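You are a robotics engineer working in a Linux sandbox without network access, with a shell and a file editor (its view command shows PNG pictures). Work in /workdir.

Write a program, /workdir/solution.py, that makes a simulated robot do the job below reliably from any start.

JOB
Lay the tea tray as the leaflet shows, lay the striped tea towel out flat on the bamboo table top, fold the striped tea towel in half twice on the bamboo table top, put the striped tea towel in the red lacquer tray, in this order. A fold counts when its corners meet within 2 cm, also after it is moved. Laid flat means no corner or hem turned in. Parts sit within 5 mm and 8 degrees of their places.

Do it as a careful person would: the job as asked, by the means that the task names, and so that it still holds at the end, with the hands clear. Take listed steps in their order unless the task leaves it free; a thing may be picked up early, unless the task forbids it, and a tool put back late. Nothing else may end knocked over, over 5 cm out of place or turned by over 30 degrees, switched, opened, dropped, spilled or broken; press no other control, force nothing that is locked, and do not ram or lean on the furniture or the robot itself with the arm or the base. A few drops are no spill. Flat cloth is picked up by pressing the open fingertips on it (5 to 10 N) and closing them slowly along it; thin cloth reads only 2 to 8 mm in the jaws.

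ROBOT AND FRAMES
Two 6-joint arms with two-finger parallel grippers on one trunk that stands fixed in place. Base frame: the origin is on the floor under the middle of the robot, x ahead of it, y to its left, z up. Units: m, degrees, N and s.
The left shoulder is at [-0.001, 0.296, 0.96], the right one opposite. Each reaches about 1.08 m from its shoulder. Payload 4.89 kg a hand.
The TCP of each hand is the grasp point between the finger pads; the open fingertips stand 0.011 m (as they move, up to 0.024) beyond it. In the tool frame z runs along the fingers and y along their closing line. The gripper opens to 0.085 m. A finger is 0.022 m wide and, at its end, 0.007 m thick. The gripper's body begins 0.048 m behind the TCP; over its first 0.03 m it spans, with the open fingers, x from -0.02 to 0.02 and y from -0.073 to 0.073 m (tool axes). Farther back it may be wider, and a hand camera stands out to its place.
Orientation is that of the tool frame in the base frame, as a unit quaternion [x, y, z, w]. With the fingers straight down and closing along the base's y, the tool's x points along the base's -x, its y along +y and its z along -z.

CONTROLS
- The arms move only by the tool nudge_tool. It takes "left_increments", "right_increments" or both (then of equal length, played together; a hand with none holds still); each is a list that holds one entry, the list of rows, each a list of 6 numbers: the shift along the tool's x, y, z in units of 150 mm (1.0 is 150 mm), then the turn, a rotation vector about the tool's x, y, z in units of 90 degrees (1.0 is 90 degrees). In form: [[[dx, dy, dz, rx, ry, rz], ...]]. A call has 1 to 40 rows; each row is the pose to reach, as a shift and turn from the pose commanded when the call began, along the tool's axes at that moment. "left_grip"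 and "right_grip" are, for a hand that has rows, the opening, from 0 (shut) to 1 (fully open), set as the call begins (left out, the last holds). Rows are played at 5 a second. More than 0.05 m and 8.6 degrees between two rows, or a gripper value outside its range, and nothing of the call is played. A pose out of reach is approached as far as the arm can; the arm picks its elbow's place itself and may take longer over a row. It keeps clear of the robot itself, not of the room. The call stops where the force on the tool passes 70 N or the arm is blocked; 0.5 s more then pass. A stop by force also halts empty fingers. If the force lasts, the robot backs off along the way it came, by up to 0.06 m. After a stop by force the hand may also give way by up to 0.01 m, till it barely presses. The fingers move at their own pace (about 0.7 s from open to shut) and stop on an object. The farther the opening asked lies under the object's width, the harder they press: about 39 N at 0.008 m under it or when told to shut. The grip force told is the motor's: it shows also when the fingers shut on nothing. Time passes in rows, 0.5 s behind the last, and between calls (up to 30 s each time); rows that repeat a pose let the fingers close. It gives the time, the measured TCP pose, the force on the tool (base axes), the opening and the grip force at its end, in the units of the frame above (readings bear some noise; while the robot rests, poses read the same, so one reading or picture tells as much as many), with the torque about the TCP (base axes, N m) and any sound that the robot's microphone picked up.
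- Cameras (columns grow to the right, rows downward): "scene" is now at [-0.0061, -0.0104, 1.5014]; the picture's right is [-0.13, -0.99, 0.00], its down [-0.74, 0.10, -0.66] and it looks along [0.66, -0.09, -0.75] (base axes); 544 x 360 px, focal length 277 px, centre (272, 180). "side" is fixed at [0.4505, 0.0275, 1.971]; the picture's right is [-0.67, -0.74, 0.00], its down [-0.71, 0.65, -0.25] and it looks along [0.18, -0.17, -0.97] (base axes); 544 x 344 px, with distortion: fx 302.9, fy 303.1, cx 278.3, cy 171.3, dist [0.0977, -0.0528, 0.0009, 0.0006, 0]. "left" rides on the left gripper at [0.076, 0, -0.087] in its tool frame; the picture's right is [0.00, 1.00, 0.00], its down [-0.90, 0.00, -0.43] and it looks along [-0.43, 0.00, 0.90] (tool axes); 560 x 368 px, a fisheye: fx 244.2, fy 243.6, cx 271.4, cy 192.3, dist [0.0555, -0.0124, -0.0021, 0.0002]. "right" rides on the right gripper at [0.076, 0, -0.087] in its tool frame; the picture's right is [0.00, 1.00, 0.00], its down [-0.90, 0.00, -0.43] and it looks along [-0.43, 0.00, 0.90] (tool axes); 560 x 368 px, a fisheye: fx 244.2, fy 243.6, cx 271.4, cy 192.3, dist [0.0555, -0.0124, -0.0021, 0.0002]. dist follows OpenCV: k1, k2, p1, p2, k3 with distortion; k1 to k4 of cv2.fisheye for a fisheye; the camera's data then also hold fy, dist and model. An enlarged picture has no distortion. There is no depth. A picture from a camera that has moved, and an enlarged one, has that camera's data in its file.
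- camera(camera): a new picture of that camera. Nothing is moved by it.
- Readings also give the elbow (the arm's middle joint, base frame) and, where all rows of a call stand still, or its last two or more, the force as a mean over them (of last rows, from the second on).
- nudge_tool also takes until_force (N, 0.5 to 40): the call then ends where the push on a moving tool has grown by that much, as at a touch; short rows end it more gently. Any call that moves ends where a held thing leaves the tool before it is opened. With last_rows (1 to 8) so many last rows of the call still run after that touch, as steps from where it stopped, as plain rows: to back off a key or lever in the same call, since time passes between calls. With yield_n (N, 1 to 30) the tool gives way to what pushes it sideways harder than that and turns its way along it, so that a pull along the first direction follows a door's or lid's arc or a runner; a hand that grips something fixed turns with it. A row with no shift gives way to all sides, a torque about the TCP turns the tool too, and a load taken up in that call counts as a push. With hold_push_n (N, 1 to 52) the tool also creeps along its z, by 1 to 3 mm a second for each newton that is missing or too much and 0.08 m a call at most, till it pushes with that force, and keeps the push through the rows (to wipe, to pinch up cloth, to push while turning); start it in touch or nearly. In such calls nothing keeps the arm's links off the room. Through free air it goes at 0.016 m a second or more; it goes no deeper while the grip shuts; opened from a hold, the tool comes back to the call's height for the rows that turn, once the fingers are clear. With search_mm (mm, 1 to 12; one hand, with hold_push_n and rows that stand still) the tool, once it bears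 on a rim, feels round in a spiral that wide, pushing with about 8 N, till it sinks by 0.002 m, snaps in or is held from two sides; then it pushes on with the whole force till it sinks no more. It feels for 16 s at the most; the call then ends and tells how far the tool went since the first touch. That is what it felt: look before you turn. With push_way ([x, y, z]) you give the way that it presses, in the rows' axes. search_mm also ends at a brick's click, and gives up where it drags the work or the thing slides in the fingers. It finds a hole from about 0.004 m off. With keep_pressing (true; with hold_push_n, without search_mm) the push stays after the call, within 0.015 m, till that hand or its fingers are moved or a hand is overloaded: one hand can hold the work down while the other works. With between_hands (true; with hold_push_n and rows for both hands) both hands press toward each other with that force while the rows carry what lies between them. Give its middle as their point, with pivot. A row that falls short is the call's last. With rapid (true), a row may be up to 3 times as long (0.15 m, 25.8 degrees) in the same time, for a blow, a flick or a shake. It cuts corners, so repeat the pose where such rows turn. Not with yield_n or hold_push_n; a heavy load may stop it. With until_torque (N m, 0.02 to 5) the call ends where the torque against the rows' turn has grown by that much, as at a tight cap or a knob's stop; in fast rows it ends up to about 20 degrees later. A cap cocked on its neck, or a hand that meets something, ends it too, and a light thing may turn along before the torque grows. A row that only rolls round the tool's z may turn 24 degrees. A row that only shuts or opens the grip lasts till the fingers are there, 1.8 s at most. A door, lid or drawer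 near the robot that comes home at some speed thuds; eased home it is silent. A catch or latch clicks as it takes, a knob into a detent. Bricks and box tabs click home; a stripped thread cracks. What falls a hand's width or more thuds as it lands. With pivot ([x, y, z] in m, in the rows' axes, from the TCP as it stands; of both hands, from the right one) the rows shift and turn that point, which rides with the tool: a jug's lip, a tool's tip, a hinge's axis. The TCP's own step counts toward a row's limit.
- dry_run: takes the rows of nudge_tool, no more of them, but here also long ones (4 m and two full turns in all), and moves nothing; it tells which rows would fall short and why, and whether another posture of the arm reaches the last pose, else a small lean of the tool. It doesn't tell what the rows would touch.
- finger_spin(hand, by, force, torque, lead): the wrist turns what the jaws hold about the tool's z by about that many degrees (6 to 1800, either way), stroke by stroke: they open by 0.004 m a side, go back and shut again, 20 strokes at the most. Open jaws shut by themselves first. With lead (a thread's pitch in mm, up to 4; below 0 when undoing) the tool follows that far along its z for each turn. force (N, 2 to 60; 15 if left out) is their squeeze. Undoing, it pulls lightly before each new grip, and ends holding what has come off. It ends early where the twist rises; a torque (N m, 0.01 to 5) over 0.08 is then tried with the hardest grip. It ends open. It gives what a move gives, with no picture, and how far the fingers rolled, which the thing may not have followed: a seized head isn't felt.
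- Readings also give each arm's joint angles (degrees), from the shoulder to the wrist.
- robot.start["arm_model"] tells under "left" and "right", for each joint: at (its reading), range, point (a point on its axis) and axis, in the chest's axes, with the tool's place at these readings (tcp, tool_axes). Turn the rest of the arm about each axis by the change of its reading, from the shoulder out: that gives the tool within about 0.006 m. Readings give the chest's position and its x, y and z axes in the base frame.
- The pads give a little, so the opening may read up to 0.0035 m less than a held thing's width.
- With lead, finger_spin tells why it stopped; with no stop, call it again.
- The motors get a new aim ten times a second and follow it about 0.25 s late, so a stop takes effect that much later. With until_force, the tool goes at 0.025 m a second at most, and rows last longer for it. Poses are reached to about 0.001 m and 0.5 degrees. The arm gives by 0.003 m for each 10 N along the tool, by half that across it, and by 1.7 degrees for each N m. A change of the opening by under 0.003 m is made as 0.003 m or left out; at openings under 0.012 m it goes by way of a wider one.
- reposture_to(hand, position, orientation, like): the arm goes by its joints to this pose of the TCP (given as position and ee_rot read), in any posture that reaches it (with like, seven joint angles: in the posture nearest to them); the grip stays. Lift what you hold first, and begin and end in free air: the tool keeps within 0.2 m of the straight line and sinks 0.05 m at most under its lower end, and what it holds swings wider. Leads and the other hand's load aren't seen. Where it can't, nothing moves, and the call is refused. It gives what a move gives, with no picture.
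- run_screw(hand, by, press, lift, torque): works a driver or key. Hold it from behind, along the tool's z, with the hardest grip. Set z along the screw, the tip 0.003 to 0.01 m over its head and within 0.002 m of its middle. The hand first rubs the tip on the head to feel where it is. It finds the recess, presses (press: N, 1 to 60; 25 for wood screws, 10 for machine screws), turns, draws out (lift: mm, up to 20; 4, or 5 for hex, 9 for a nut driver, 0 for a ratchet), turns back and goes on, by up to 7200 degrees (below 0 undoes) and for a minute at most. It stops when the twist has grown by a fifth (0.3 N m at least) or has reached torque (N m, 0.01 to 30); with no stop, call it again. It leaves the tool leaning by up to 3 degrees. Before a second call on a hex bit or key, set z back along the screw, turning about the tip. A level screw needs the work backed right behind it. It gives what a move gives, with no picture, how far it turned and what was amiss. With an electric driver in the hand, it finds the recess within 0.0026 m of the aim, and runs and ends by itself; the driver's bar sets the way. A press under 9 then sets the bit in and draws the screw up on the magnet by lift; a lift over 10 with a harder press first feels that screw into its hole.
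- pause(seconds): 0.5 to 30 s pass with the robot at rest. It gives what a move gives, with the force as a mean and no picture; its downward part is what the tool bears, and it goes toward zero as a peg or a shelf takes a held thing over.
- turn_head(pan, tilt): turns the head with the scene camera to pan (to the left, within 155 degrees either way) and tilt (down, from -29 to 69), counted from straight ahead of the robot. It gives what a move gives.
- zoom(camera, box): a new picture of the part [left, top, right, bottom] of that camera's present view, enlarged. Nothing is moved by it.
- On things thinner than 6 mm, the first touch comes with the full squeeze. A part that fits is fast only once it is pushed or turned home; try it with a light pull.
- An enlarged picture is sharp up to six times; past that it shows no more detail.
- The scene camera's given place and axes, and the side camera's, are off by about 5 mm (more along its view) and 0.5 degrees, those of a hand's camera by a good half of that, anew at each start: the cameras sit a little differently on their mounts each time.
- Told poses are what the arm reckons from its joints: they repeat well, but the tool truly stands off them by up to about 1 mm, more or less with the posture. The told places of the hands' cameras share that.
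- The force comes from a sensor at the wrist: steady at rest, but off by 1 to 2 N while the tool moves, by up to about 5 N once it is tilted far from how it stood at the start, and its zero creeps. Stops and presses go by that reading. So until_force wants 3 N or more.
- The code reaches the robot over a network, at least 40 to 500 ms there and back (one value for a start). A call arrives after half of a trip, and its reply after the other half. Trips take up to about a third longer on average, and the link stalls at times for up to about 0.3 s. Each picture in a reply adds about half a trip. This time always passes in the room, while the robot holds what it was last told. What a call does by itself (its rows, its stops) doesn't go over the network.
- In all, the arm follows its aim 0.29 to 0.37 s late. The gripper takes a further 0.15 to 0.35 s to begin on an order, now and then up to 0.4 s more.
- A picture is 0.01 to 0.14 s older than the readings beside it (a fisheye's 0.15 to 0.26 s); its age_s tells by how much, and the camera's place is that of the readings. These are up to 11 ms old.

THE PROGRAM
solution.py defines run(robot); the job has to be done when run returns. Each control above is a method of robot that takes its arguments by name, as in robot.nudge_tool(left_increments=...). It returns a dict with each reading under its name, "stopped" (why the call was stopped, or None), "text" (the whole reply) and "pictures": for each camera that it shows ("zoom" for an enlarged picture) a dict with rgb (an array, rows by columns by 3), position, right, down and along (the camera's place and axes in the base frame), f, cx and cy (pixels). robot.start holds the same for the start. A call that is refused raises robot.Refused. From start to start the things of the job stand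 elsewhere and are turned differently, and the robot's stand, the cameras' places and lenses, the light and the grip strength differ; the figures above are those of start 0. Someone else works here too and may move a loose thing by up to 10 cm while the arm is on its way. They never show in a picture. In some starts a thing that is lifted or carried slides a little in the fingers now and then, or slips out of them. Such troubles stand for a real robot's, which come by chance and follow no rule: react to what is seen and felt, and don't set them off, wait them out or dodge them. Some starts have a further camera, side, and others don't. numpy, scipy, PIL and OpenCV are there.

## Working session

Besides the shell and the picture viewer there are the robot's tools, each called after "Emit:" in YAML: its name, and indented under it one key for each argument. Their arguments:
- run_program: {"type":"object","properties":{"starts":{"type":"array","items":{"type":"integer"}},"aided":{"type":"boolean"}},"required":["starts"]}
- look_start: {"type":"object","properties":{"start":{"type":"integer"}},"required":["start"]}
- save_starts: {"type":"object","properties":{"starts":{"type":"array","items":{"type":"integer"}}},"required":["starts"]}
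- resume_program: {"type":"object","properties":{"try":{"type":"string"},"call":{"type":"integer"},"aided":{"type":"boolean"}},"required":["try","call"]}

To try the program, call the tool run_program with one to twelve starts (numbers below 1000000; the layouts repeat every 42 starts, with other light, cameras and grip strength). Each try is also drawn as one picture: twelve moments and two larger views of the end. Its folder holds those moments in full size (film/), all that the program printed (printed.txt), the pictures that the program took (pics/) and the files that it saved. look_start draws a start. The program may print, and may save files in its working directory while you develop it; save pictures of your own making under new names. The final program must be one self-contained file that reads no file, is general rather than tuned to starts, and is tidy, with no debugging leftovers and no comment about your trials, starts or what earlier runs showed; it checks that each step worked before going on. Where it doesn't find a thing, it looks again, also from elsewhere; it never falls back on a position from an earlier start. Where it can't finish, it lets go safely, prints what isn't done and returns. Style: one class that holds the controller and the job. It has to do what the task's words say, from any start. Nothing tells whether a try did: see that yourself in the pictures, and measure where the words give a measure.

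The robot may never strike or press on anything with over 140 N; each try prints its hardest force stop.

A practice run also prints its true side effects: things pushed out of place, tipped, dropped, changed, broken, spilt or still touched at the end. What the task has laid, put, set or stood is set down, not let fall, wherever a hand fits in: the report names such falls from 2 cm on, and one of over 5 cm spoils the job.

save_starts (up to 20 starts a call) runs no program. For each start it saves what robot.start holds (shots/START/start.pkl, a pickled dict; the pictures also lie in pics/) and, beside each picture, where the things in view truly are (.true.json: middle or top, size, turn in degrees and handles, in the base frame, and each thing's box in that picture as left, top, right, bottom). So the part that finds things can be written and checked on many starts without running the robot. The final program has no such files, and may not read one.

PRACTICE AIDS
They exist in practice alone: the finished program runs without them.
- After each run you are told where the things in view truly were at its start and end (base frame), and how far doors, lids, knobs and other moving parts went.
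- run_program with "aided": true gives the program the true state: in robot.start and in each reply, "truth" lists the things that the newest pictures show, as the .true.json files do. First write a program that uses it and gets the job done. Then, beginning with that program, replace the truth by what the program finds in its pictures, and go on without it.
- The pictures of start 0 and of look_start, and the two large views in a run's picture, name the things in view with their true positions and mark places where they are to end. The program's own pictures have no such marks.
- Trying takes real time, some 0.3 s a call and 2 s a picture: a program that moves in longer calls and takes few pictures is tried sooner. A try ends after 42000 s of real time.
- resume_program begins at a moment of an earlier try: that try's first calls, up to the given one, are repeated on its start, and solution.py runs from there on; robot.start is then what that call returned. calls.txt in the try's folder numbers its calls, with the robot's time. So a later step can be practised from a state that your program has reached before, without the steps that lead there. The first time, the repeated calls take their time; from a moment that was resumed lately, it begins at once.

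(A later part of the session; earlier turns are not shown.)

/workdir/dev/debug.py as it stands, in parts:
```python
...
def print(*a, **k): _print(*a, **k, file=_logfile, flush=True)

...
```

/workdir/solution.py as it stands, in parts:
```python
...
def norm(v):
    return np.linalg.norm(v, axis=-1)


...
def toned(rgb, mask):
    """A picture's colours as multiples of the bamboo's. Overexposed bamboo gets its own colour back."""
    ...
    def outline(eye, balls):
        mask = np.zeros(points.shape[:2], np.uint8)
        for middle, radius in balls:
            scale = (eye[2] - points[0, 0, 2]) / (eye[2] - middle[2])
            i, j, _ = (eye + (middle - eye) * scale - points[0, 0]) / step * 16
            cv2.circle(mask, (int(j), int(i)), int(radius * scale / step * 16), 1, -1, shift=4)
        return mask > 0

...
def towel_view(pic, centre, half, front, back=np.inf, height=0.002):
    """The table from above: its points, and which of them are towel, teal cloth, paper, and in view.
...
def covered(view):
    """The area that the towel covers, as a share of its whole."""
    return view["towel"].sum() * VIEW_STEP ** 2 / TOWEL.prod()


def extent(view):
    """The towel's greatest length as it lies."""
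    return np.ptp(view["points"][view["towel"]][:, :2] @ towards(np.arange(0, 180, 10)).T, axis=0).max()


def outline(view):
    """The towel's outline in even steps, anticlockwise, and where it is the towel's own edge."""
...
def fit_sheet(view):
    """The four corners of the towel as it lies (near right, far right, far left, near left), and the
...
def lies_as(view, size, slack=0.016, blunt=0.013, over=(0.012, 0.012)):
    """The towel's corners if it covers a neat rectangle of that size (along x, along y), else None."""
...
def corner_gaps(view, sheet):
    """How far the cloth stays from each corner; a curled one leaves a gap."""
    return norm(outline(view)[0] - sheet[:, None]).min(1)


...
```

```bash
cd /workdir && sed -n '600,640p;732,766p;1287,1307p;1449,1475p;1620,1655p;1800,1842p' solution.py
```

```text
def stripe_pale(tone):
    green, blue = hues(tone)
    return (green > 0.08) & (blue > 0.19) & (blue + green > 0.29)


def towel_view(pic, centre, half, front, back=np.inf, height=0.002):
    """The table from above: its points, and which of them are towel, teal cloth, paper, and in view.
    What is pale before the table's front or behind the leaflet's foot is no stripe."""
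    points = grid(centre, half, VIEW_STEP, TABLE + height)
    tone, seen = sample(pic, points)
    teal = grown(grown(materials(tone)["teal"] & seen & (tone[..., 0] < 0.75), -1), 1)
    pale = stripe_pale(tone) & seen & (points[..., 0] > front)
    cloth = grown(grown(teal | pale & grown(teal, 11) & (points[..., 0] < back - 0.004), 2), -2)
    cloth = grown(grown(ndimage.binary_fill_holes(cloth), -1), 1)
    paper = grown(largest(grown(pale & ~cloth, -4), points[..., 0] > back), 4)
    return {"points": points, "towel": largest(cloth, teal), "teal": teal, "paper": paper, "seen": seen}


def covered(view):
    """The area that the towel covers, as a share of its whole."""
    return view["towel"].sum() * VIEW_STEP ** 2 / TOWEL.prod()


def extent(view):
    """The towel's greatest length as it lies."""
    return np.ptp(view["points"][view["towel"]][:, :2] @ towards(np.arange(0, 180, 10)).T, axis=0).max()


def outline(view):
    """The towel's outline in even steps, anticlockwise, and where it is the towel's own edge."""
    contours, _ = cv2.findContours(view["towel"].astype(np.uint8), cv2.RETR_EXTERNAL, cv2.CHAIN_APPROX_NONE)
    if not contours or len(contours[0]) < 60:
        return np.zeros((0, 2)), np.zeros(0, bool)
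    j, i = contours[0][:, 0].T
    line = ndimage.gaussian_filter1d(view["points"][i, j, :2], 1.0, axis=0, mode="wrap")
    own = ndimage.binary_erosion(view["seen"], iterations=3)[i, j]
    along = vec(0, np.cumsum(norm(np.diff(line, axis=0))))
    even = np.arange(0, along[-1], VIEW_STEP)
    return np.stack([np.interp(even, along, c) for c in line.T], 1), np.interp(even, along, own) > 0.5


def fit_sheet(view):
    """The four corners of the towel as it lies (near right, far right, far left, near left), and the
    largest distance between its outline and the straight sides, away from the corners."""
    line, own = outline(view)
    if len(line) == 0 or own.mean() < 0.9:
        return None
    box = cv2.boxPoints(cv2.minAreaRect(line.astype(np.float32))).astype(float)
    corners = box[np.argsort(heading((box - box.mean(0)).T))]
    for _ in range(2):
        sides = []
        nearest = side_distances(line, corners).argmin(0)
        for k in range(4):
            if np.sum(nearest == k) < 10:
                return None
            sides.append(cv2.fitLine(1000 * line[nearest == k], cv2.DIST_HUBER, 0, 0.01, 0.001).reshape(2, 2))
        corners = np.array([p + a * np.linalg.lstsq(np.c_[a, -b], q - p, rcond=None)[0][0]
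                            for (a, p), (b, q) in zip(np.roll(sides, 1, axis=0), sides)]) / 1000
    plain = line[norm(line - corners[:, None]).min(0) > 0.04]
    return corners, np.percentile(vec(0, side_distances(plain, corners).min(0)), 99)


def lies_as(view, size, slack=0.016, blunt=0.013, over=(0.012, 0.012)):
    """The towel's corners if it covers a neat rectangle of that size (along x, along y), else None."""
    sheet, uneven = fit_sheet(view) or (None, np.inf)
    if uneven > slack or (corner_gaps(view, sheet) > blunt).any() or rucked(view):
        return None
    excess = norm(np.roll(sheet, -1, axis=0) - sheet) - np.tile(size, 2)
    return sheet if -slack < excess.min() and (excess < np.tile(over, 2)).all() else None


def corner_gaps(view, sheet):
    """How far the cloth stays from each corner; a curled one leaves a gap."""
    return norm(outline(view)[0] - sheet[:, None]).min(1)


    def rest(self, hand):
        spot = vec(self.front + 0.05, self.wall + 0.54 + 0.35 * SIDE[hand], 1.0)
        if norm(self.tip(hand) - spot) > 0.03:
            self.travel({hand: self.leaned(hand, spot)})

    def look_down(self, centre, height, radius):
        """An enlarged picture of a spot on the table, from the right camera that high over it."""
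        self.rest("left")
        spot = vec(centre[0] + 0.076 - 0.1 * height, centre[1], TABLE + height - 0.1)
        self.travel({"right": self.leaned("right", spot)}, TABLE + 0.11, grip=OPEN)
        return self.look("right", vec(centre, TABLE), radius)

    def survey(self):
        """The towel as it lies; if it isn't on the free strip, it is sought round about."""
        for x, y in ((0.2, 0.03), (0.25, 0.22), (0.3, -0.15), (0.1, 0.1)):
            centre = vec(self.front + x, self.lane + y)
            view = towel_view(self.look_down(centre, 0.47, 0.31), centre, 0.31, self.front, self.back)
            if covered(view) > 0.08:
                return view
        raise RuntimeError("the towel was not found")

    def spread_towel(self, lying):
        """Looks at the towel and works on it, again and again till it lies flat; gives its corners."""
        done, allowed = [lying], STANDING
        for _ in range(30):
            view = self.survey()
            sheet = lies_as(view, TOWEL, 0.012, 0.035)
            gaps = np.zeros(4) if sheet is None else corner_gaps(view, sheet)
            curled = np.flatnonzero(gaps > (max(0.0077, 0.0005 * len(done)) if done[-1] == "stroked" else CURLED))
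            standing = sheet is not None and self.seeming_jut(sheet[1]) > allowed
            if sheet is not None and len(curled) == 0 and not standing:
                return sheet
            allowed += 0.008 * standing
            try:
                if done[-1] == "doubled":
                    self.put_leaflet_back(view)
                if len(curled) and done[-1] != "stroked" and not standing:
                    done.append("stroked")
                    for k in curled:
                        self.stroke_out(sheet, k, 0.022 + 2 * gaps[k])
                else:
                    done.append(self.open_further(view, done, turn_over=sheet is not None))
            except RuntimeError as trouble:
                done.append("shaken")
                self.recover(trouble)
        raise RuntimeError("the towel would not lie flat")

    def seeming_jut(self, corner):
    def stroke_out(self, sheet, k, length, folded=False):
        """Strokes a corner outward with the shut fingertips, while the other hand holds the towel down."""
        hand, other = HANDS if k > 1 else HANDS[::-1]
        top, inset, lean = (TABLE + 0.0045, 0.04, 15) if folded else (TABLE + 0.001, 0.06, 0)
        outward = unit(unit(sheet[k] - sheet[k - 1]) + unit(sheet[k] - sheet[k - 3]))
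        yaw = wrap(heading(outward) + 90, 180)
        corner = self.leaned(hand, vec(sheet[k], top + 0.0035), yaw, opening=0, elbow=CRAMPED["stroke"])
        start, end = (corner - pose(vec(inside * outward, 0)) for inside in (length, 0.006))
        pin = self.leaned(other, vec(sheet[k - 2] + inset * outward, top), -60 * SIDE[other], lean * outward,
                          opening=0, elbow=CRAMPED["pin"])
        self.hover({hand: start, other: pin}, 0)
        self.press({other: pin}, 7, keep_pressing=True)
        self.go(hand, start, speed=0.04, hold=2)
        self.go(hand, end, speed=0.02, hold=1)
        self.set_grip([hand], None, hold=6, hold_push_n=6)
        self.ease_off(HANDS)

    # ---------------------------------------------------------------- folding the towel

    def first_fold(self, sheet):
        """Pinches the towel at both ends of its middle line and lifts it till the halves hang together.
        They are drawn in over the table's edge, behind fingertips that lean like a brush."""
        ends = {"left": sheet[2:].mean(0) + (0.003, 0), "right": sheet[:2].mean(0) + (0.0025, 0)}
        ridge = unit(ends["left"] - ends["right"])
        self.pinch({h: self.pinch_pose(h, ends[h] - 0.02 * SIDE[h] * ridge, heading(ridge), -90 * SIDE[h], 0, CREASE)
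                    for h in HANDS}, CREASE)
        span, edge = norm(self.tip("left") - self.tip("right")) - 0.001, vec(self.front, self.lane, TABLE)
        track = ((0.18, 0.19, 0), (-0.06, 0.2, 0), (-0.06, 0.08, 0),
                 (0.04, 0.035, 10), (0.12, 0.02, 25), (0.2, 0.006, BRUSH))
        paths = {h: [self.leaned(h, edge + (x, SIDE[h] * span / 2, z), -90 * SIDE[h], -lean * X[:2], 0)
                     for x, z, lean in track] for h in HANDS}
        self.carry({h: path[:2] for h, path in paths.items()}, speed=0.12, hold=3)
        self.carry({h: path[2:] for h, path in paths.items()}, speed=0.1)
        self.slip_off(HANDS, 0.03 * (Z + X))
        return self.folded(HALVED)

                return
            spin = turn + 90 - heading(sheet[2:].sum(0) - sheet[:2].sum(0))
            self.slide(sheet.mean(0), 0, [vec(middle + 0.008 * unit(middle - sheet.mean(0)), spin)])
        raise RuntimeError("the towel came to lie untidily in the tray")

    # ---------------------------------------------------------------- the job

    def put_towel_away(self):
        self.find_red_tray()
        self.feel_edge()
        for lying in ["heaped"] + 9 * ["folded"]:
            try:
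                flat = self.spread_towel(lying)
                skew = norm(flat[0] - flat[2]) - norm(flat[1] - flat[3])
                return self.put_in_tray(self.second_fold(self.first_fold(flat), skew))
            except RuntimeError as trouble:
                self.recover(trouble)
            if self.now["time_s"] > PATIENCE:
                break
        raise RuntimeError("the towel would not stay neatly folded")

    def work(self):
        """Does the steps in their order; where one can't be finished, lets go and says what isn't done."""
        steps = (("finding the table and the tea tray", self.find_workplace, self.put_part_down),
                 ("laying the tea tray", self.lay_tea_tray, self.put_part_down),
                 ("spreading and folding the towel into the red tray", self.put_towel_away, self.put_towel_down),
                 ("seeing that the tea tray is still laid", self.lay_tea_tray, self.put_part_down))
        troubles = (RuntimeError, self.robot.Refused)
        for number, (_, step, let_go) in enumerate(steps):
            try:
                step()
            except troubles as trouble:
                print(f"Stopped, as {trouble}. Not done: {'; '.join(name for name, _, _ in steps[number:])}.")
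                with contextlib.suppress(*troubles):
                    let_go()
                break
        for hand in HANDS if self.tray is not None else ():
            with contextlib.suppress(*troubles):
                self.rest(hand)


def run(robot):
    TeaJob(robot).work()
```

```bash
cd /workdir && cat > dev/flat096.py <<'EOF'
import sys, glob, os, json, numpy as np
sys.dont_write_bytecode = True
sys.path.insert(0, '/workdir')
from PIL import Image, ImageDraw
for d in sorted(glob.glob('runs/096_*')):
    zs = sorted(glob.glob(d + '/pics/*_zoom.json'), key=lambda p: int(os.path.basename(p).split('_')[0]))
    out = []
    for z in zs:
        m = json.load(open(z))
        if m['position'][2] > 1.1:
            out.append(os.path.basename(z).split('_')[0])
    print(d[-3:], len(zs), ' '.join(out))
EOF
python3 dev/flat096.py
```

```text
591 41 008 123 132 148 163 186 201 217 228 239 256 268 279 290 300 302 319
593 54 008 192 200 215 230 252 269 291 304 320 328 339 350 360 377 389 397 406 416 418 435
597 68 008 123 132 148 163 178 196 211 226 240 254 269 283 297 311 332 347 358 368 379 389 406 418 428 439 449 451 468 470 472 489 502 516 530 550 565 575 586 602 614 624 634 636 653
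602 39 008 124 132 148 163 186 202 214 225 235 253 265 276 286 289 306
605 63 008 123 132 148 163 178 196 212 227 242 256 272 286 300 321 338 359 373 389 402 424 445 461 482 504 519 529 539 556 567 578 588 590 607
609 78 008 123 132 147 163 196 212 223 234 251 263 265 267 290 305 336 350 364 378 392 406 420 434 455 468 489 505 519 521 523 536 550 564 577 579 581 595 608 629 651 664 685 699 710 720 736 748 758 768 770 787
612 59 008 197 205 220 235 249 264 286 308 322 345 360 371 381 398 410 420 431 441 443 459
615 53 009 123 131 147 163 186 209 225 236 247 264 266 269 284 298 312 334 349 359 370 380 397 409 419 430 440 442 459
621 43 008 139 148 163 179 202 218 229 240 257 269 280 291 293 310
624 42 008 123 132 148 164 179 194 219 235 246 256 274 286 296 307 318 320 337
627 81 008 143 151 167 182 197 212 234 251 273 289 304 318 332 354 368 389 403 417 428 438 449 459 470 472 474 488 503 517 532 546 559 580 596 616 630 644 655 665 675 685 702 713 724 734 736 751
629 44 008 123 132 148 163 186 203 225 239 255 266 277 294 306 316 327 338 340 357
```

```bash
cd /workdir && cat > dev/flat096.py <<'EOF'
import sys, glob, os, json, numpy as np
sys.dont_write_bytecode = True
sys.path.insert(0, '/workdir')
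from PIL import Image, ImageDraw
import solution as S
def load(z):
    m = json.load(open(z)); p = {k: (np.array(v) if isinstance(v, list) else v) for k, v in m.items()}
    p['rgb'] = np.array(Image.open(z[:-5] + '.png').convert('RGB')); return p
ds = sorted(glob.glob('runs/096_*'))
M = Image.new('RGB', (4 * 460, 3 * 460))
for i, d in enumerate(ds):
    zs = sorted(glob.glob(d + '/pics/*_zoom.json'), key=lambda p: int(os.path.basename(p).split('_')[0]))
    best = None
    for z in zs[::-1]:
        p = load(z)
        if p['position'][2] < 1.1: continue
        centre = np.array([p['position'][0] + 0.047, p['position'][1]])
        v = S.towel_view(p, centre, 0.31, centre[0] - 0.2, centre[0] + 0.25)
        if S.covered(v) > 0.9:
            best = z, p, v; break
    z, p, v = best
    sheet, uneven = S.fit_sheet(v)
    print(d[-3:], os.path.basename(z), 'covered %.3f' % S.covered(v), 'sides', np.round(1e3 * S.norm(np.roll(sheet, -1, 0) - sheet)), 'uneven %.1f' % (1e3 * uneven), 'gaps', np.round(1e3 * S.corner_gaps(v, sheet), 1))
    c = sheet.mean(0); n = 460; s = 0.46 / n
    g = np.stack(np.meshgrid(c[0] + 0.23 - s * np.arange(n), c[1] + 0.23 - s * np.arange(n), indexing='ij'), -1)
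    P = np.concatenate([g, np.full((n, n, 1), S.TABLE + 0.002)], -1) - p['position']
    import cv2
    u = p['cx'] + p['f'] * (P @ p['right']) / (P @ p['along']); w = p['cy'] + p['f'] * (P @ p['down']) / (P @ p['along'])
    im = Image.fromarray(cv2.remap(p['rgb'], u.astype('f4'), w.astype('f4'), cv2.INTER_CUBIC))
    ImageDraw.Draw(im).text((4, 4), d[-3:] + ' ' + os.path.basename(z), fill='red'); M.paste(im, (i % 4 * n, i // 4 * n))
M.save('dev/flat096.png'); print(S.TOWEL)
EOF
python3 dev/flat096.py
```

```text
Traceback (most recent call last):
  File "/workdir/dev/flat096.py", line 18, in <module>
    v = S.towel_view(p, centre, 0.31, centre[0] - 0.2, centre[0] + 0.25)
  File "/workdir/solution.py", line 609, in towel_view
    tone, seen = sample(pic, points)
                 ~~~~~~^^^^^^^^^^^^^
  File "/workdir/solution.py", line 290, in sample
    seen = cv2.remap(pic["mask"], uv, None, cv2.INTER_NEAREST) > 0
                     ~~~^^^^^^^^
KeyError: 'mask'
```

```bash
cd /workdir && sed -n '255,296p;929,948p' solution.py
```

```text
def unhidden(pic, blocks):
    """Mask of the pixels that show the room and not one of the convex blocks."""
    mask = np.ones(pic["rgb"].shape[:2], np.uint8)
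    if pic.get("model") == "fisheye":
        mask = cv2.circle(mask * 0, (int(pic["cx"]), int(pic["cy"])), int(1.08 * pic["f"]), 1, -1)
    for block in blocks:
        pixels = np.clip(project(pic, block), -1e4, 1e4)
        cv2.fillConvexPoly(mask, cv2.convexHull(pixels.astype(np.int32)), 0)
    return mask


def wood_colour(rgb, mask):
    """The bamboo's colour in a picture: the reference for all other colours in it."""
    c = rgb[::3, ::3][mask[::3, ::3] > 0].astype(np.float32) + 1
    r, g, b = c.T
    wood = (r > 70) & (g / r > 0.6) & ((g / r < 0.95) | (r > GLARE)) & (b / g < 0.8)
    clear = wood & (r < GLARE)
    if clear.sum() < 50:
        return np.median(c[wood] if wood.any() else c, axis=0)
    return np.median(c[clear] / b[clear, None], axis=0) * np.median(b[wood])


def toned(rgb, mask):
    """A picture's colours as multiples of the bamboo's. Overexposed bamboo gets its own colour back."""
    tone = (rgb.astype(np.float32) + 1) / wood_colour(rgb, mask)
    green, blue = hues(tone)
    glaring = (rgb[..., 0] > GLARE) & (green > -0.03) & (blue < np.interp(rgb[..., 1], (GLARE - 5, GLARE + 7), (0.15, 0.29)))
    tone[glaring] = tone[glaring, 2:]
    return tone


def sample(pic, points):
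    """Colours (as multiples of the bamboo's) at a 2-D array of points, and which of them are in view."""
    uv = np.clip(project(pic, points), -1e4, 1e4).astype(np.float32)
    seen = cv2.remap(pic["mask"], uv, None, cv2.INTER_NEAREST) > 0
    return cv2.remap(pic["tone"], uv, None, cv2.INTER_LINEAR, borderMode=cv2.BORDER_REPLICATE), seen


def grid(centre, half, step, z):
    """A level grid of points; its first index runs along x, its second along y."""
    hx, hy = (np.round(np.broadcast_to(half, 2) / step)).astype(int)
    def look(self, hand, at=None, radius=None):
        """A picture from a hand's camera; with a point and a radius, an enlarged one of that spot."""
        tcp, R = self.frame(hand)
        if at is None:
            pic = self.call("camera", camera=hand)["pictures"][hand]
        else:
            pic = self.call("zoom", camera=hand, box=self.zoom_box(hand, at, radius))["pictures"]["zoom"]
        pic = remounted(pic, self.mount[hand])
        ahead = [b for b in self.arm_blocks(OTHER[hand]) if ((b - pic["position"]) @ pic["along"]).min() > 0.02]
        pic["mask"] = unhidden(pic, [*(tcp + finger_blocks(self.opening(hand)) @ R.T), *ahead])
        pic["tone"] = toned(pic["rgb"], pic["mask"])
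        return pic

    def arm_blocks(self, hand):
        tcp, R = self.frame(hand)
        hull = hand_hull(self.opening(hand))
        ball = [vec(np.cos(up) * towards(a), np.sin(up)) for a in range(0, 360, 45) for up in (-1, 0, 1)]
        return [*(tcp + finger_blocks(self.opening(hand)) @ R.T), tcp + hull[hull[:, 2] < -0.069] @ R.T,
                *(b[:3] + 1.1 * b[3] * np.array(ball) for b in arm_balls(self.arm[hand], self.joints(hand)))]
```

```bash
cd /workdir && sed -i "s/; return p$/; p['mask'] = np.ones(p['rgb'].shape[:2], np.uint8); p['tone'] = S.toned(p['rgb'], p['mask']); return p/" dev/flat096.py && python3 dev/flat096.py
```

```text
591 201_zoom.json covered 0.970 sides [353. 286. 348. 295.] uneven 2.0 gaps [3.7 1.  2.5 4.2]
593 304_zoom.json covered 0.975 sides [349. 291. 353. 291.] uneven 1.7 gaps [3.2 1.3 1.9 2.2]
597 550_zoom.json covered 0.987 sides [355. 288. 353. 297.] uneven 2.4 gaps [2.1 2.4 2.7 4.4]
602 186_zoom.json covered 0.975 sides [352. 288. 351. 294.] uneven 2.0 gaps [4.  2.4 1.  2.3]
605 504_zoom.json covered 1.019 sides [358. 297. 360. 299.] uneven 2.0 gaps [3.8 1.2 3.5 1.4]
609 685_zoom.json covered 1.000 sides [357. 294. 353. 296.] uneven 1.5 gaps [4.4 3.2 2.6 3. ]
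612 345_zoom.json covered 0.981 sides [359. 293. 345. 294.] uneven 2.6 gaps [2.5 3.7 2.1 7.3]
615 334_zoom.json covered 0.960 sides [351. 286. 348. 290.] uneven 2.7 gaps [4.1 1.6 0.8 3. ]
621 202_zoom.json covered 0.997 sides [355. 292. 356. 296.] uneven 1.4 gaps [1.7 2.9 0.9 2.5]
624 219_zoom.json covered 0.969 sides [349. 287. 352. 292.] uneven 1.7 gaps [3.3 1.6 1.4 3.3]
627 630_zoom.json covered 1.020 sides [358. 297. 358. 300.] uneven 1.8 gaps [3.9 3.5 1.9 3.2]
629 239_zoom.json covered 0.985 sides [352. 292. 354. 292.] uneven 1.9 gaps [4.4 0.8 3.1 2.3]
[0.355 0.298]
```

View /workdir/dev/flat096.png

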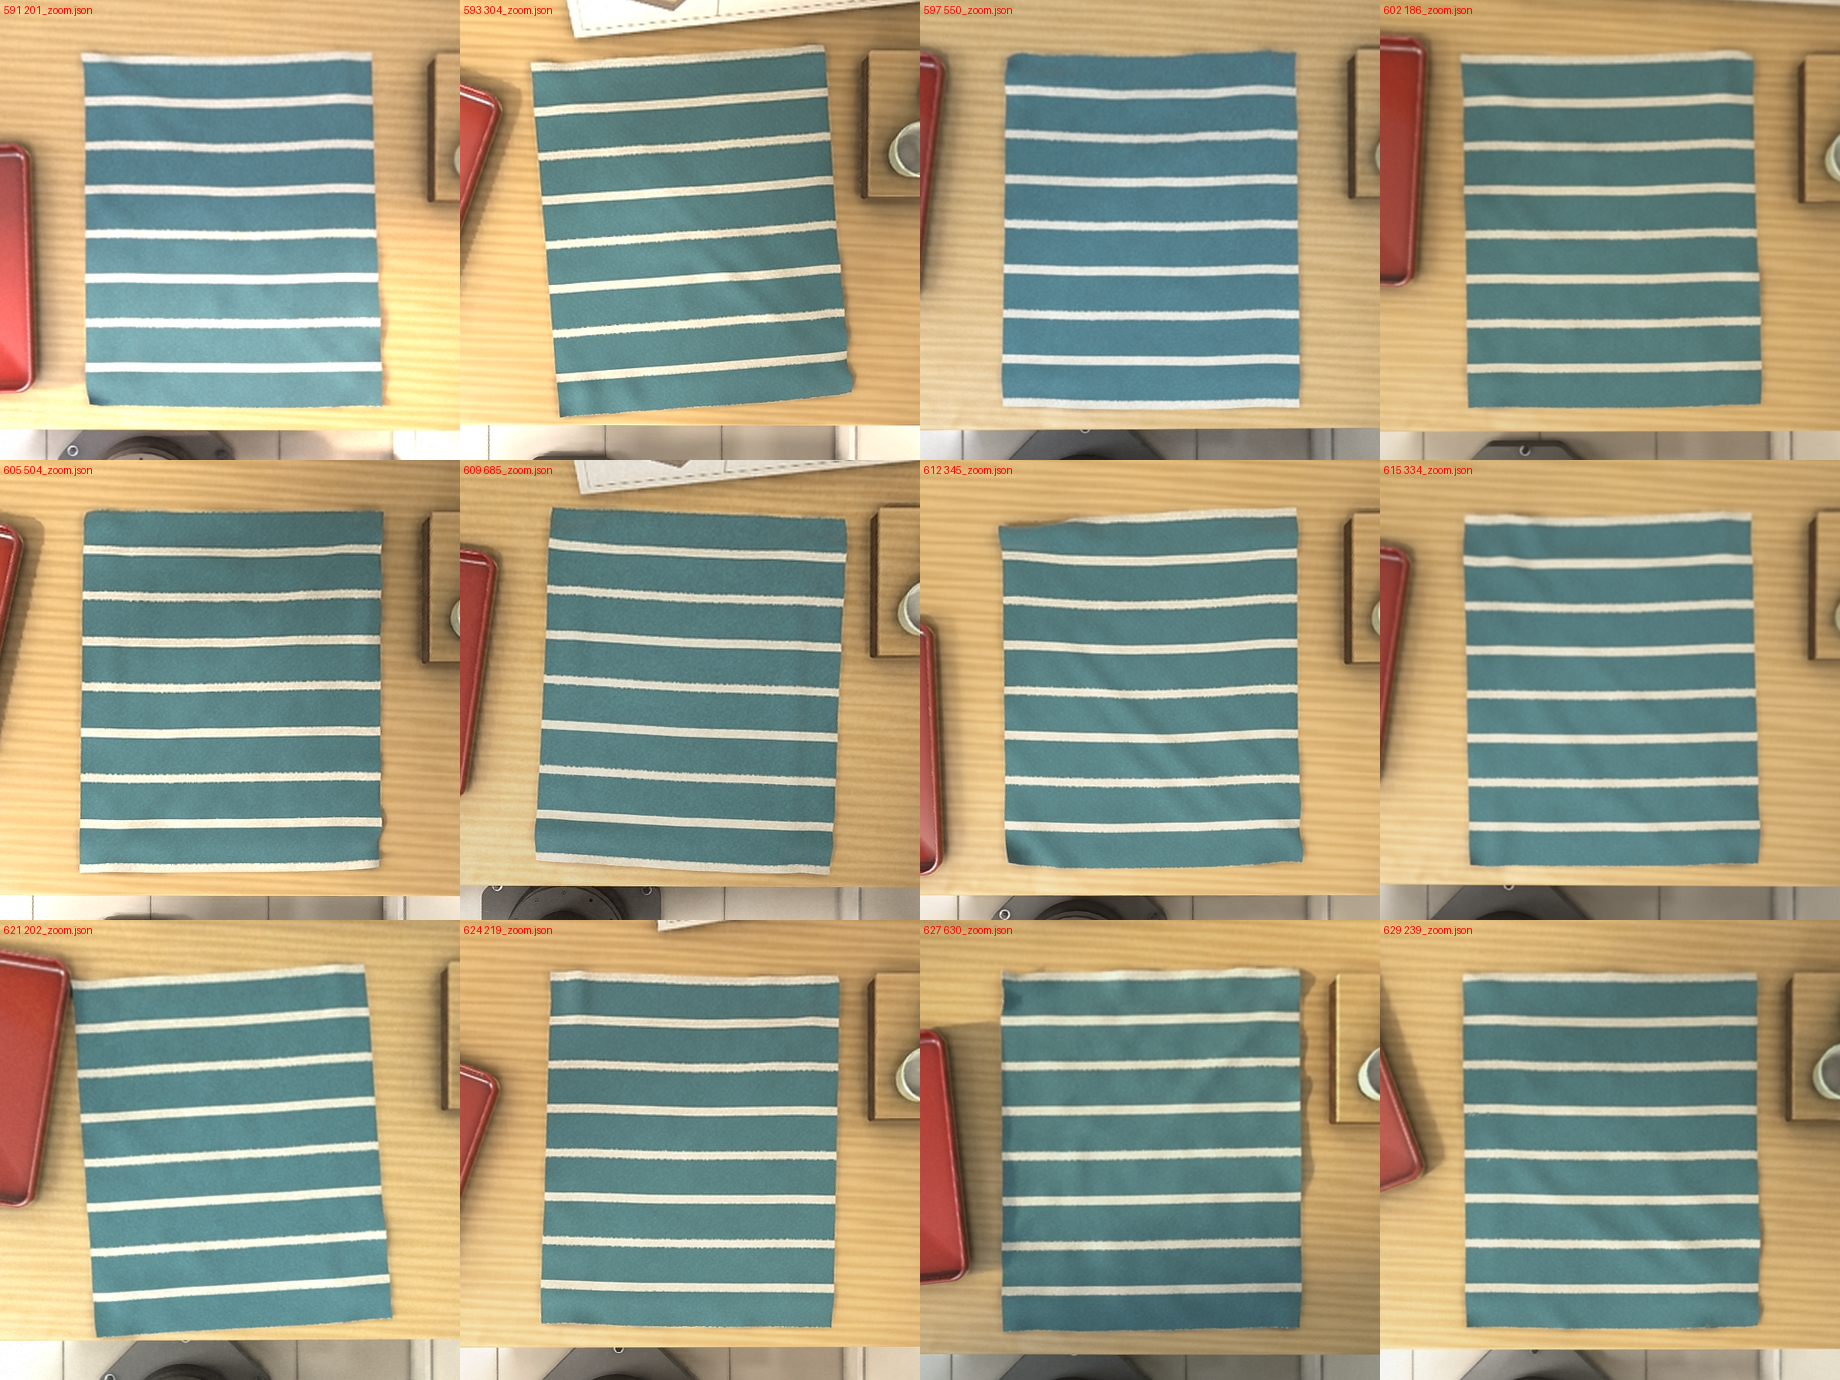

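```bash
cd /workdir && ls runs/096_start612/pics/*.png | xargs -n1 basename | tr '\n' ' ' | cut -c600-; echo; ls runs/096_start612/film; python3 - <<'EOF'
from PIL import Image, ImageDraw
import json, numpy as np, cv2, sys
sys.dont_write_bytecode = True
import solution as S
d='runs/096_start612/pics/'
M=Image.new('RGB',(1800,1200))
for i,k in enumerate((286,308,322,345,360,371)):
    m=json.load(open(d+f'{k}_zoom.json')); p={a:np.array(b) for a,b in m.items()}
    im=Image.open(d+f'{k}_zoom.png').convert('RGB'); print(k, im.size, m['position'])
    im=im.resize((600,int(600*im.size[1]/im.size[0])),Image.LANCZOS).rotate(180)
    ImageDraw.Draw(im).text((4,4),str(k),fill='red'); M.paste(im,(i%3*600,i//3*600))
M.save('dev/c612.png')
EOF
grep -nE "^(CURLED|STANDING|PATIENCE|TOWEL|VIEW_STEP)" solution.py; sed -n '1475,1481p;767,774p' solution.py
```

```text
7_zoom.png 189_right.png 191_zoom.png 193_zoom.png 197_zoom.png 205_zoom.png 220_zoom.png 235_zoom.png 249_zoom.png 264_zoom.png 286_zoom.png 288_zoom.png 308_zoom.png 322_zoom.png 324_zoom.png 345_zoom.png 347_zoom.png 360_zoom.png 371_zoom.png 381_zoom.png 398_zoom.png 410_zoom.png 420_zoom.png 431_zoom.png 441_zoom.png 443_zoom.png 459_zoom.png 461_right.png 463_zoom.png 465_zoom.png 

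00_0s.png
01_36s.png
02_76s.png
03_112s.png
04_164s.png
05_235s.png
06_324s.png
07_455s.png
08_636s.png
09_746s.png
10_874s.png
11_1007s.png
286 (560, 560) [0.5379, -0.1001, 1.2092]
308 (560, 560) [0.5354, -0.1, 1.2071]
322 (560, 560) [0.5381, -0.099, 1.2086]
345 (560, 560) [0.5376, -0.0995, 1.2086]
360 (560, 560) [0.5376, -0.1001, 1.2084]
371 (560, 560) [0.5363, -0.0976, 1.2071]
54:TOWEL = np.array([0.355, 0.298])
60:CURLED = np.array([0.0052, 0.0034, 0.0034, 0.0052])
62:STANDING = 0.007
80:VIEW_STEP = 0.0015
82:PATIENCE = 3600
def reach_beyond(pic, corner, back):
    """How far the very tip of the cloth is seen beyond the place of its far right corner."""
    points = grid(corner, 0.03, 0.0005, TABLE + 0.002)
    tone, seen = sample(pic, points)
    cloth = largest((materials(tone)["teal"] | stripe_pale(tone) & (points[..., 0] < back - 0.004)) & seen)
    return ((points[cloth][:, :2] - corner) @ towards(-45)).max(initial=0)


    def seeming_jut(self, corner):
        """How far the far right corner seems to jut out from low over the towel, as it does if it stands up."""
        yaw = -65
        spot = vec(corner - 0.075 * towards(yaw), TABLE + 0.045)
        self.travel({"right": self.leaned("right", spot, yaw, 35 * towards(yaw))}, TABLE + 0.11, grip=OPEN)
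        return reach_beyond(self.look("right", vec(corner, TABLE), 0.06), corner, self.back)
```

View /workdir/dev/c612.png

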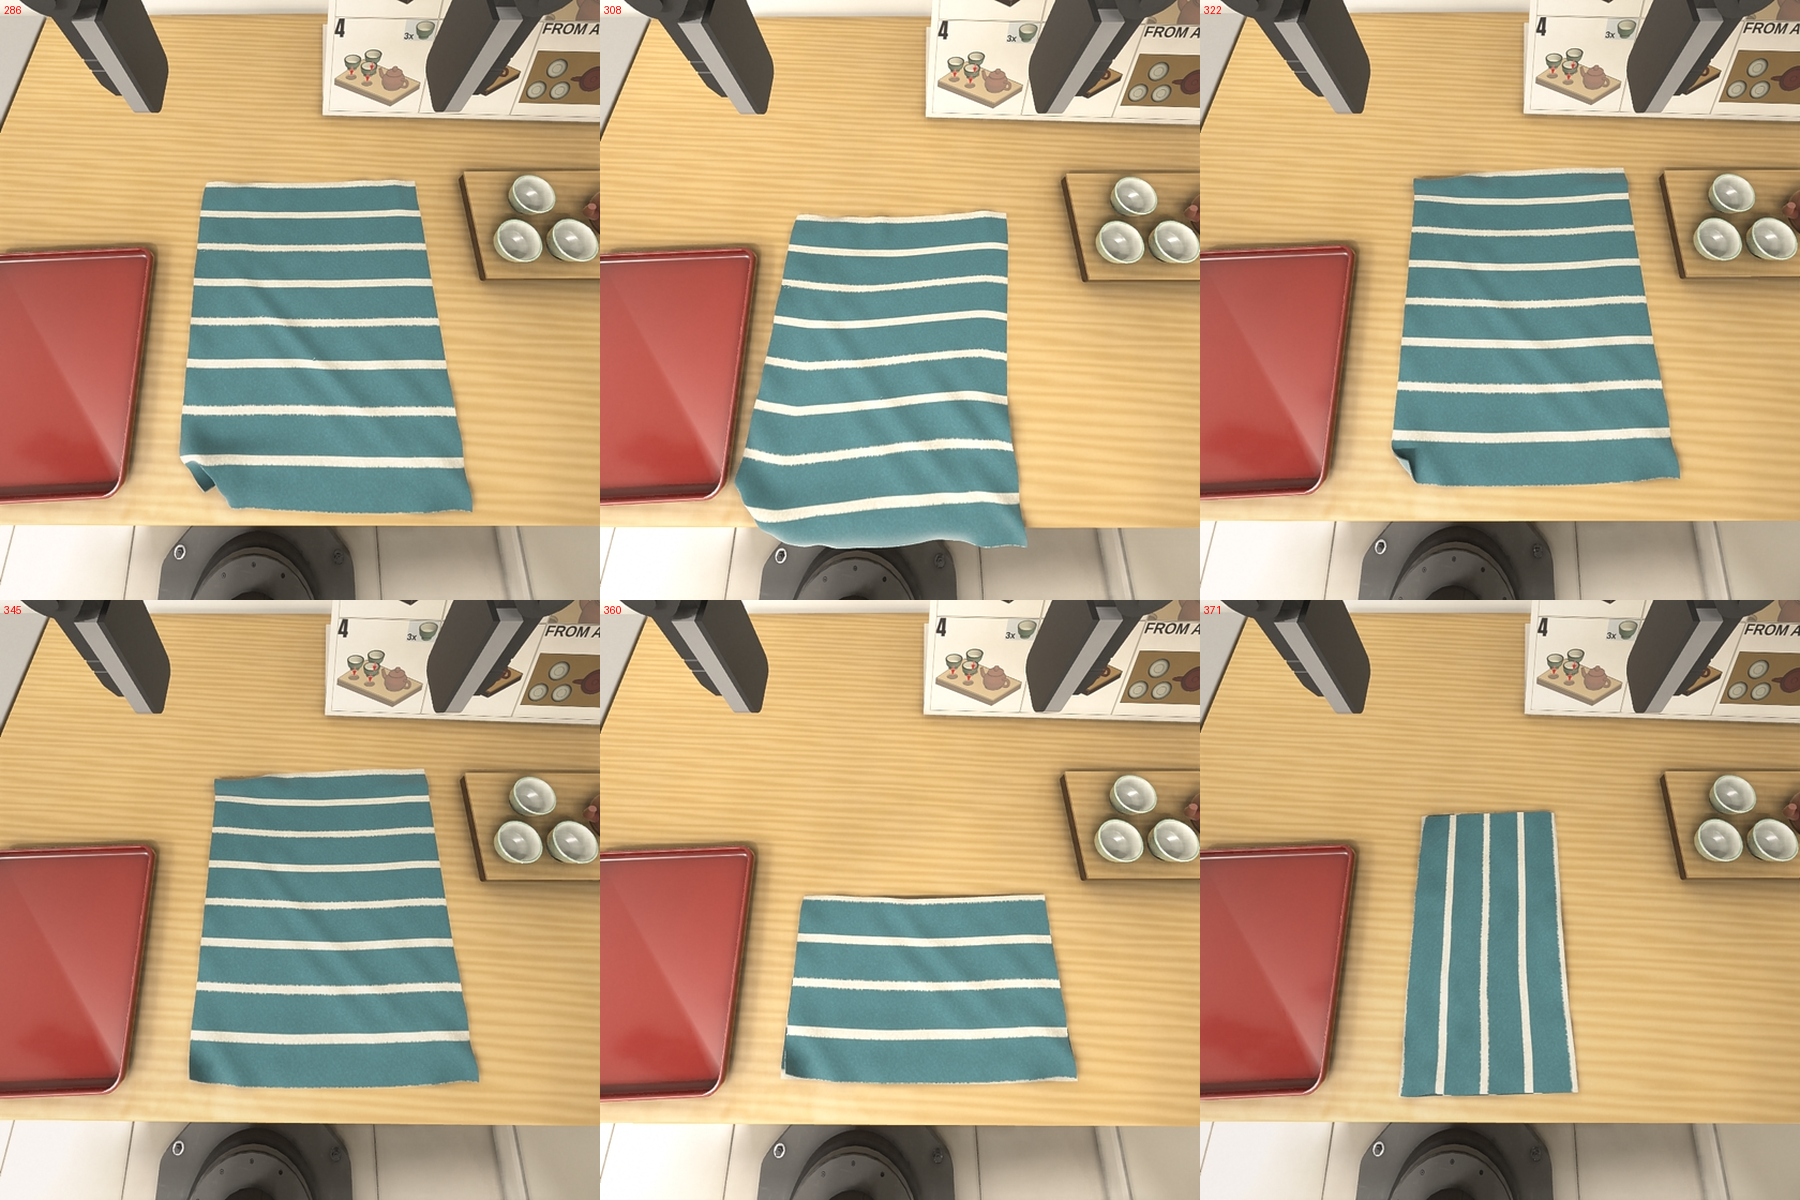

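```bash
cd /workdir && cat > dev/flatall.py <<'EOF'
import sys, glob, os, json, pickle, numpy as np, cv2
sys.dont_write_bytecode = True
sys.path.insert(0, '/workdir')
from PIL import Image
from multiprocessing import Pool
import solution_096 as S
def load(z):
    m = json.load(open(z)); p = {k: (np.array(v) if isinstance(v, list) else v) for k, v in m.items()}
    p['rgb'] = np.array(Image.open(z[:-5] + '.png').convert('RGB'))
    p['mask'] = np.ones(p['rgb'].shape[:2], np.uint8); p['tone'] = S.toned(p['rgb'], p['mask']); return p
def view(p):
    centre = np.array([p['position'][0] + 0.047, p['position'][1]])
    return S.towel_view(p, centre, 0.31, centre[0] - 0.2, centre[0] + 0.25)
def one(d):
    cv2.setNumThreads(1)
    zs = sorted(glob.glob(d + '/pics/*_zoom.json'), key=lambda p: int(os.path.basename(p).split('_')[0]))
    seq = []
    for z in zs:
        m = json.load(open(z))
        if abs(m['position'][2] - 1.208) > 0.012: continue
        try:
            v = view(load(z)); seq.append((z, S.covered(v), v))
        except Exception as e:
            pass
    out = []
    for i, (z, c, v) in enumerate(seq):
        if c > 0.88:
            sheet = S.lies_as(v, S.TOWEL, 0.012, 0.035)
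            if sheet is None: continue
            nxt = seq[i + 1] if i + 1 < len(seq) else None
            acc = nxt is not None and 0.44 < nxt[1] < 0.58 and S.extent(nxt[2]) < 0.37
            out.append(dict(z=z, acc=acc, sheet=sheet, cov=c, gaps=S.corner_gaps(v, sheet), line=S.outline(v)[0]))
    return out
if __name__ == '__main__':
    ds = [d for d in sorted(glob.glob('runs/0*')) if d[5:8] >= '069' and os.path.isdir(d + '/pics')]
    print(len(ds), os.cpu_count())
    with Pool(min(8, os.cpu_count())) as P: R = sum(P.map(one, ds, 1), [])
    pickle.dump(R, open('dev/flatall.pkl', 'wb')); print(len(R), sum(r['acc'] for r in R))
EOF
time python3 dev/flatall.py; sed -n '1494,1525p' solution.py; ls src
```

```text
138 2
209 92
    def open_further(self, view, done, turn_over):
        """Takes the towel by the best hold that it offers and lays it anew; tells how it was laid.
        The edge that trailed last is the cleanest; taken by its near edge, the towel is drawn in face down."""
        drawn = done[-1] == "drawn"
        ends = edge_ends(view, -X if drawn or turn_over else X) if lies_open(view) else None
        whole = ends and norm(ends["left"][0] - ends["right"][0]) > TOWEL[1] - (0.05 if drawn else 0.025)
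        if whole and drawn:
            self.lay_flat(self.take_edge(ends))
            return "flat"
        if whole and done[-5:].count("flat") < 2:
            yaws = self.take_edge(ends)
        else:
            yaws = done[-1] == "doubled" and self.take_short_edge(view)
        if yaws:
            self.draw_over_edge(yaws)
            return "drawn"
        if done[-1] == "doubled":
            ends_free = covered(view) > 0.56 and done[-2] != "doubled"
        else:
            ends_free = (done[-1] in ("heaped", "drawn") or done[-4:] == 2 * ["shaken", "trailed"]
                         or extent(view) > (0.38 if done[-1] == "folded" else 0.34))
        if ends_free and self.take_ends(view, slant=(0, 0.15, -0.15)[done.count("doubled") % 3]):
            self.lay_doubled()
            return "doubled"
        trailed = done[-1] in ("doubled", "shaken")
        if trailed:
            self.take_outermost(view, 45 if done[-1] == "shaken" else 90 * (-1) ** len(done), 0.01)
        else:
            self.take_top_layer(view)
        self.put_towel_down()
        return "trailed" if trailed else "shaken"

00_head.py
10_geom.py
20_vision.py
25_teavision.py
30_clothvision.py
40_ctrl.py
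50_tea.py
60_cloth.py
90_run.py
real	0m36.784s
user	1m2.811s
sys	0m3.240s
```

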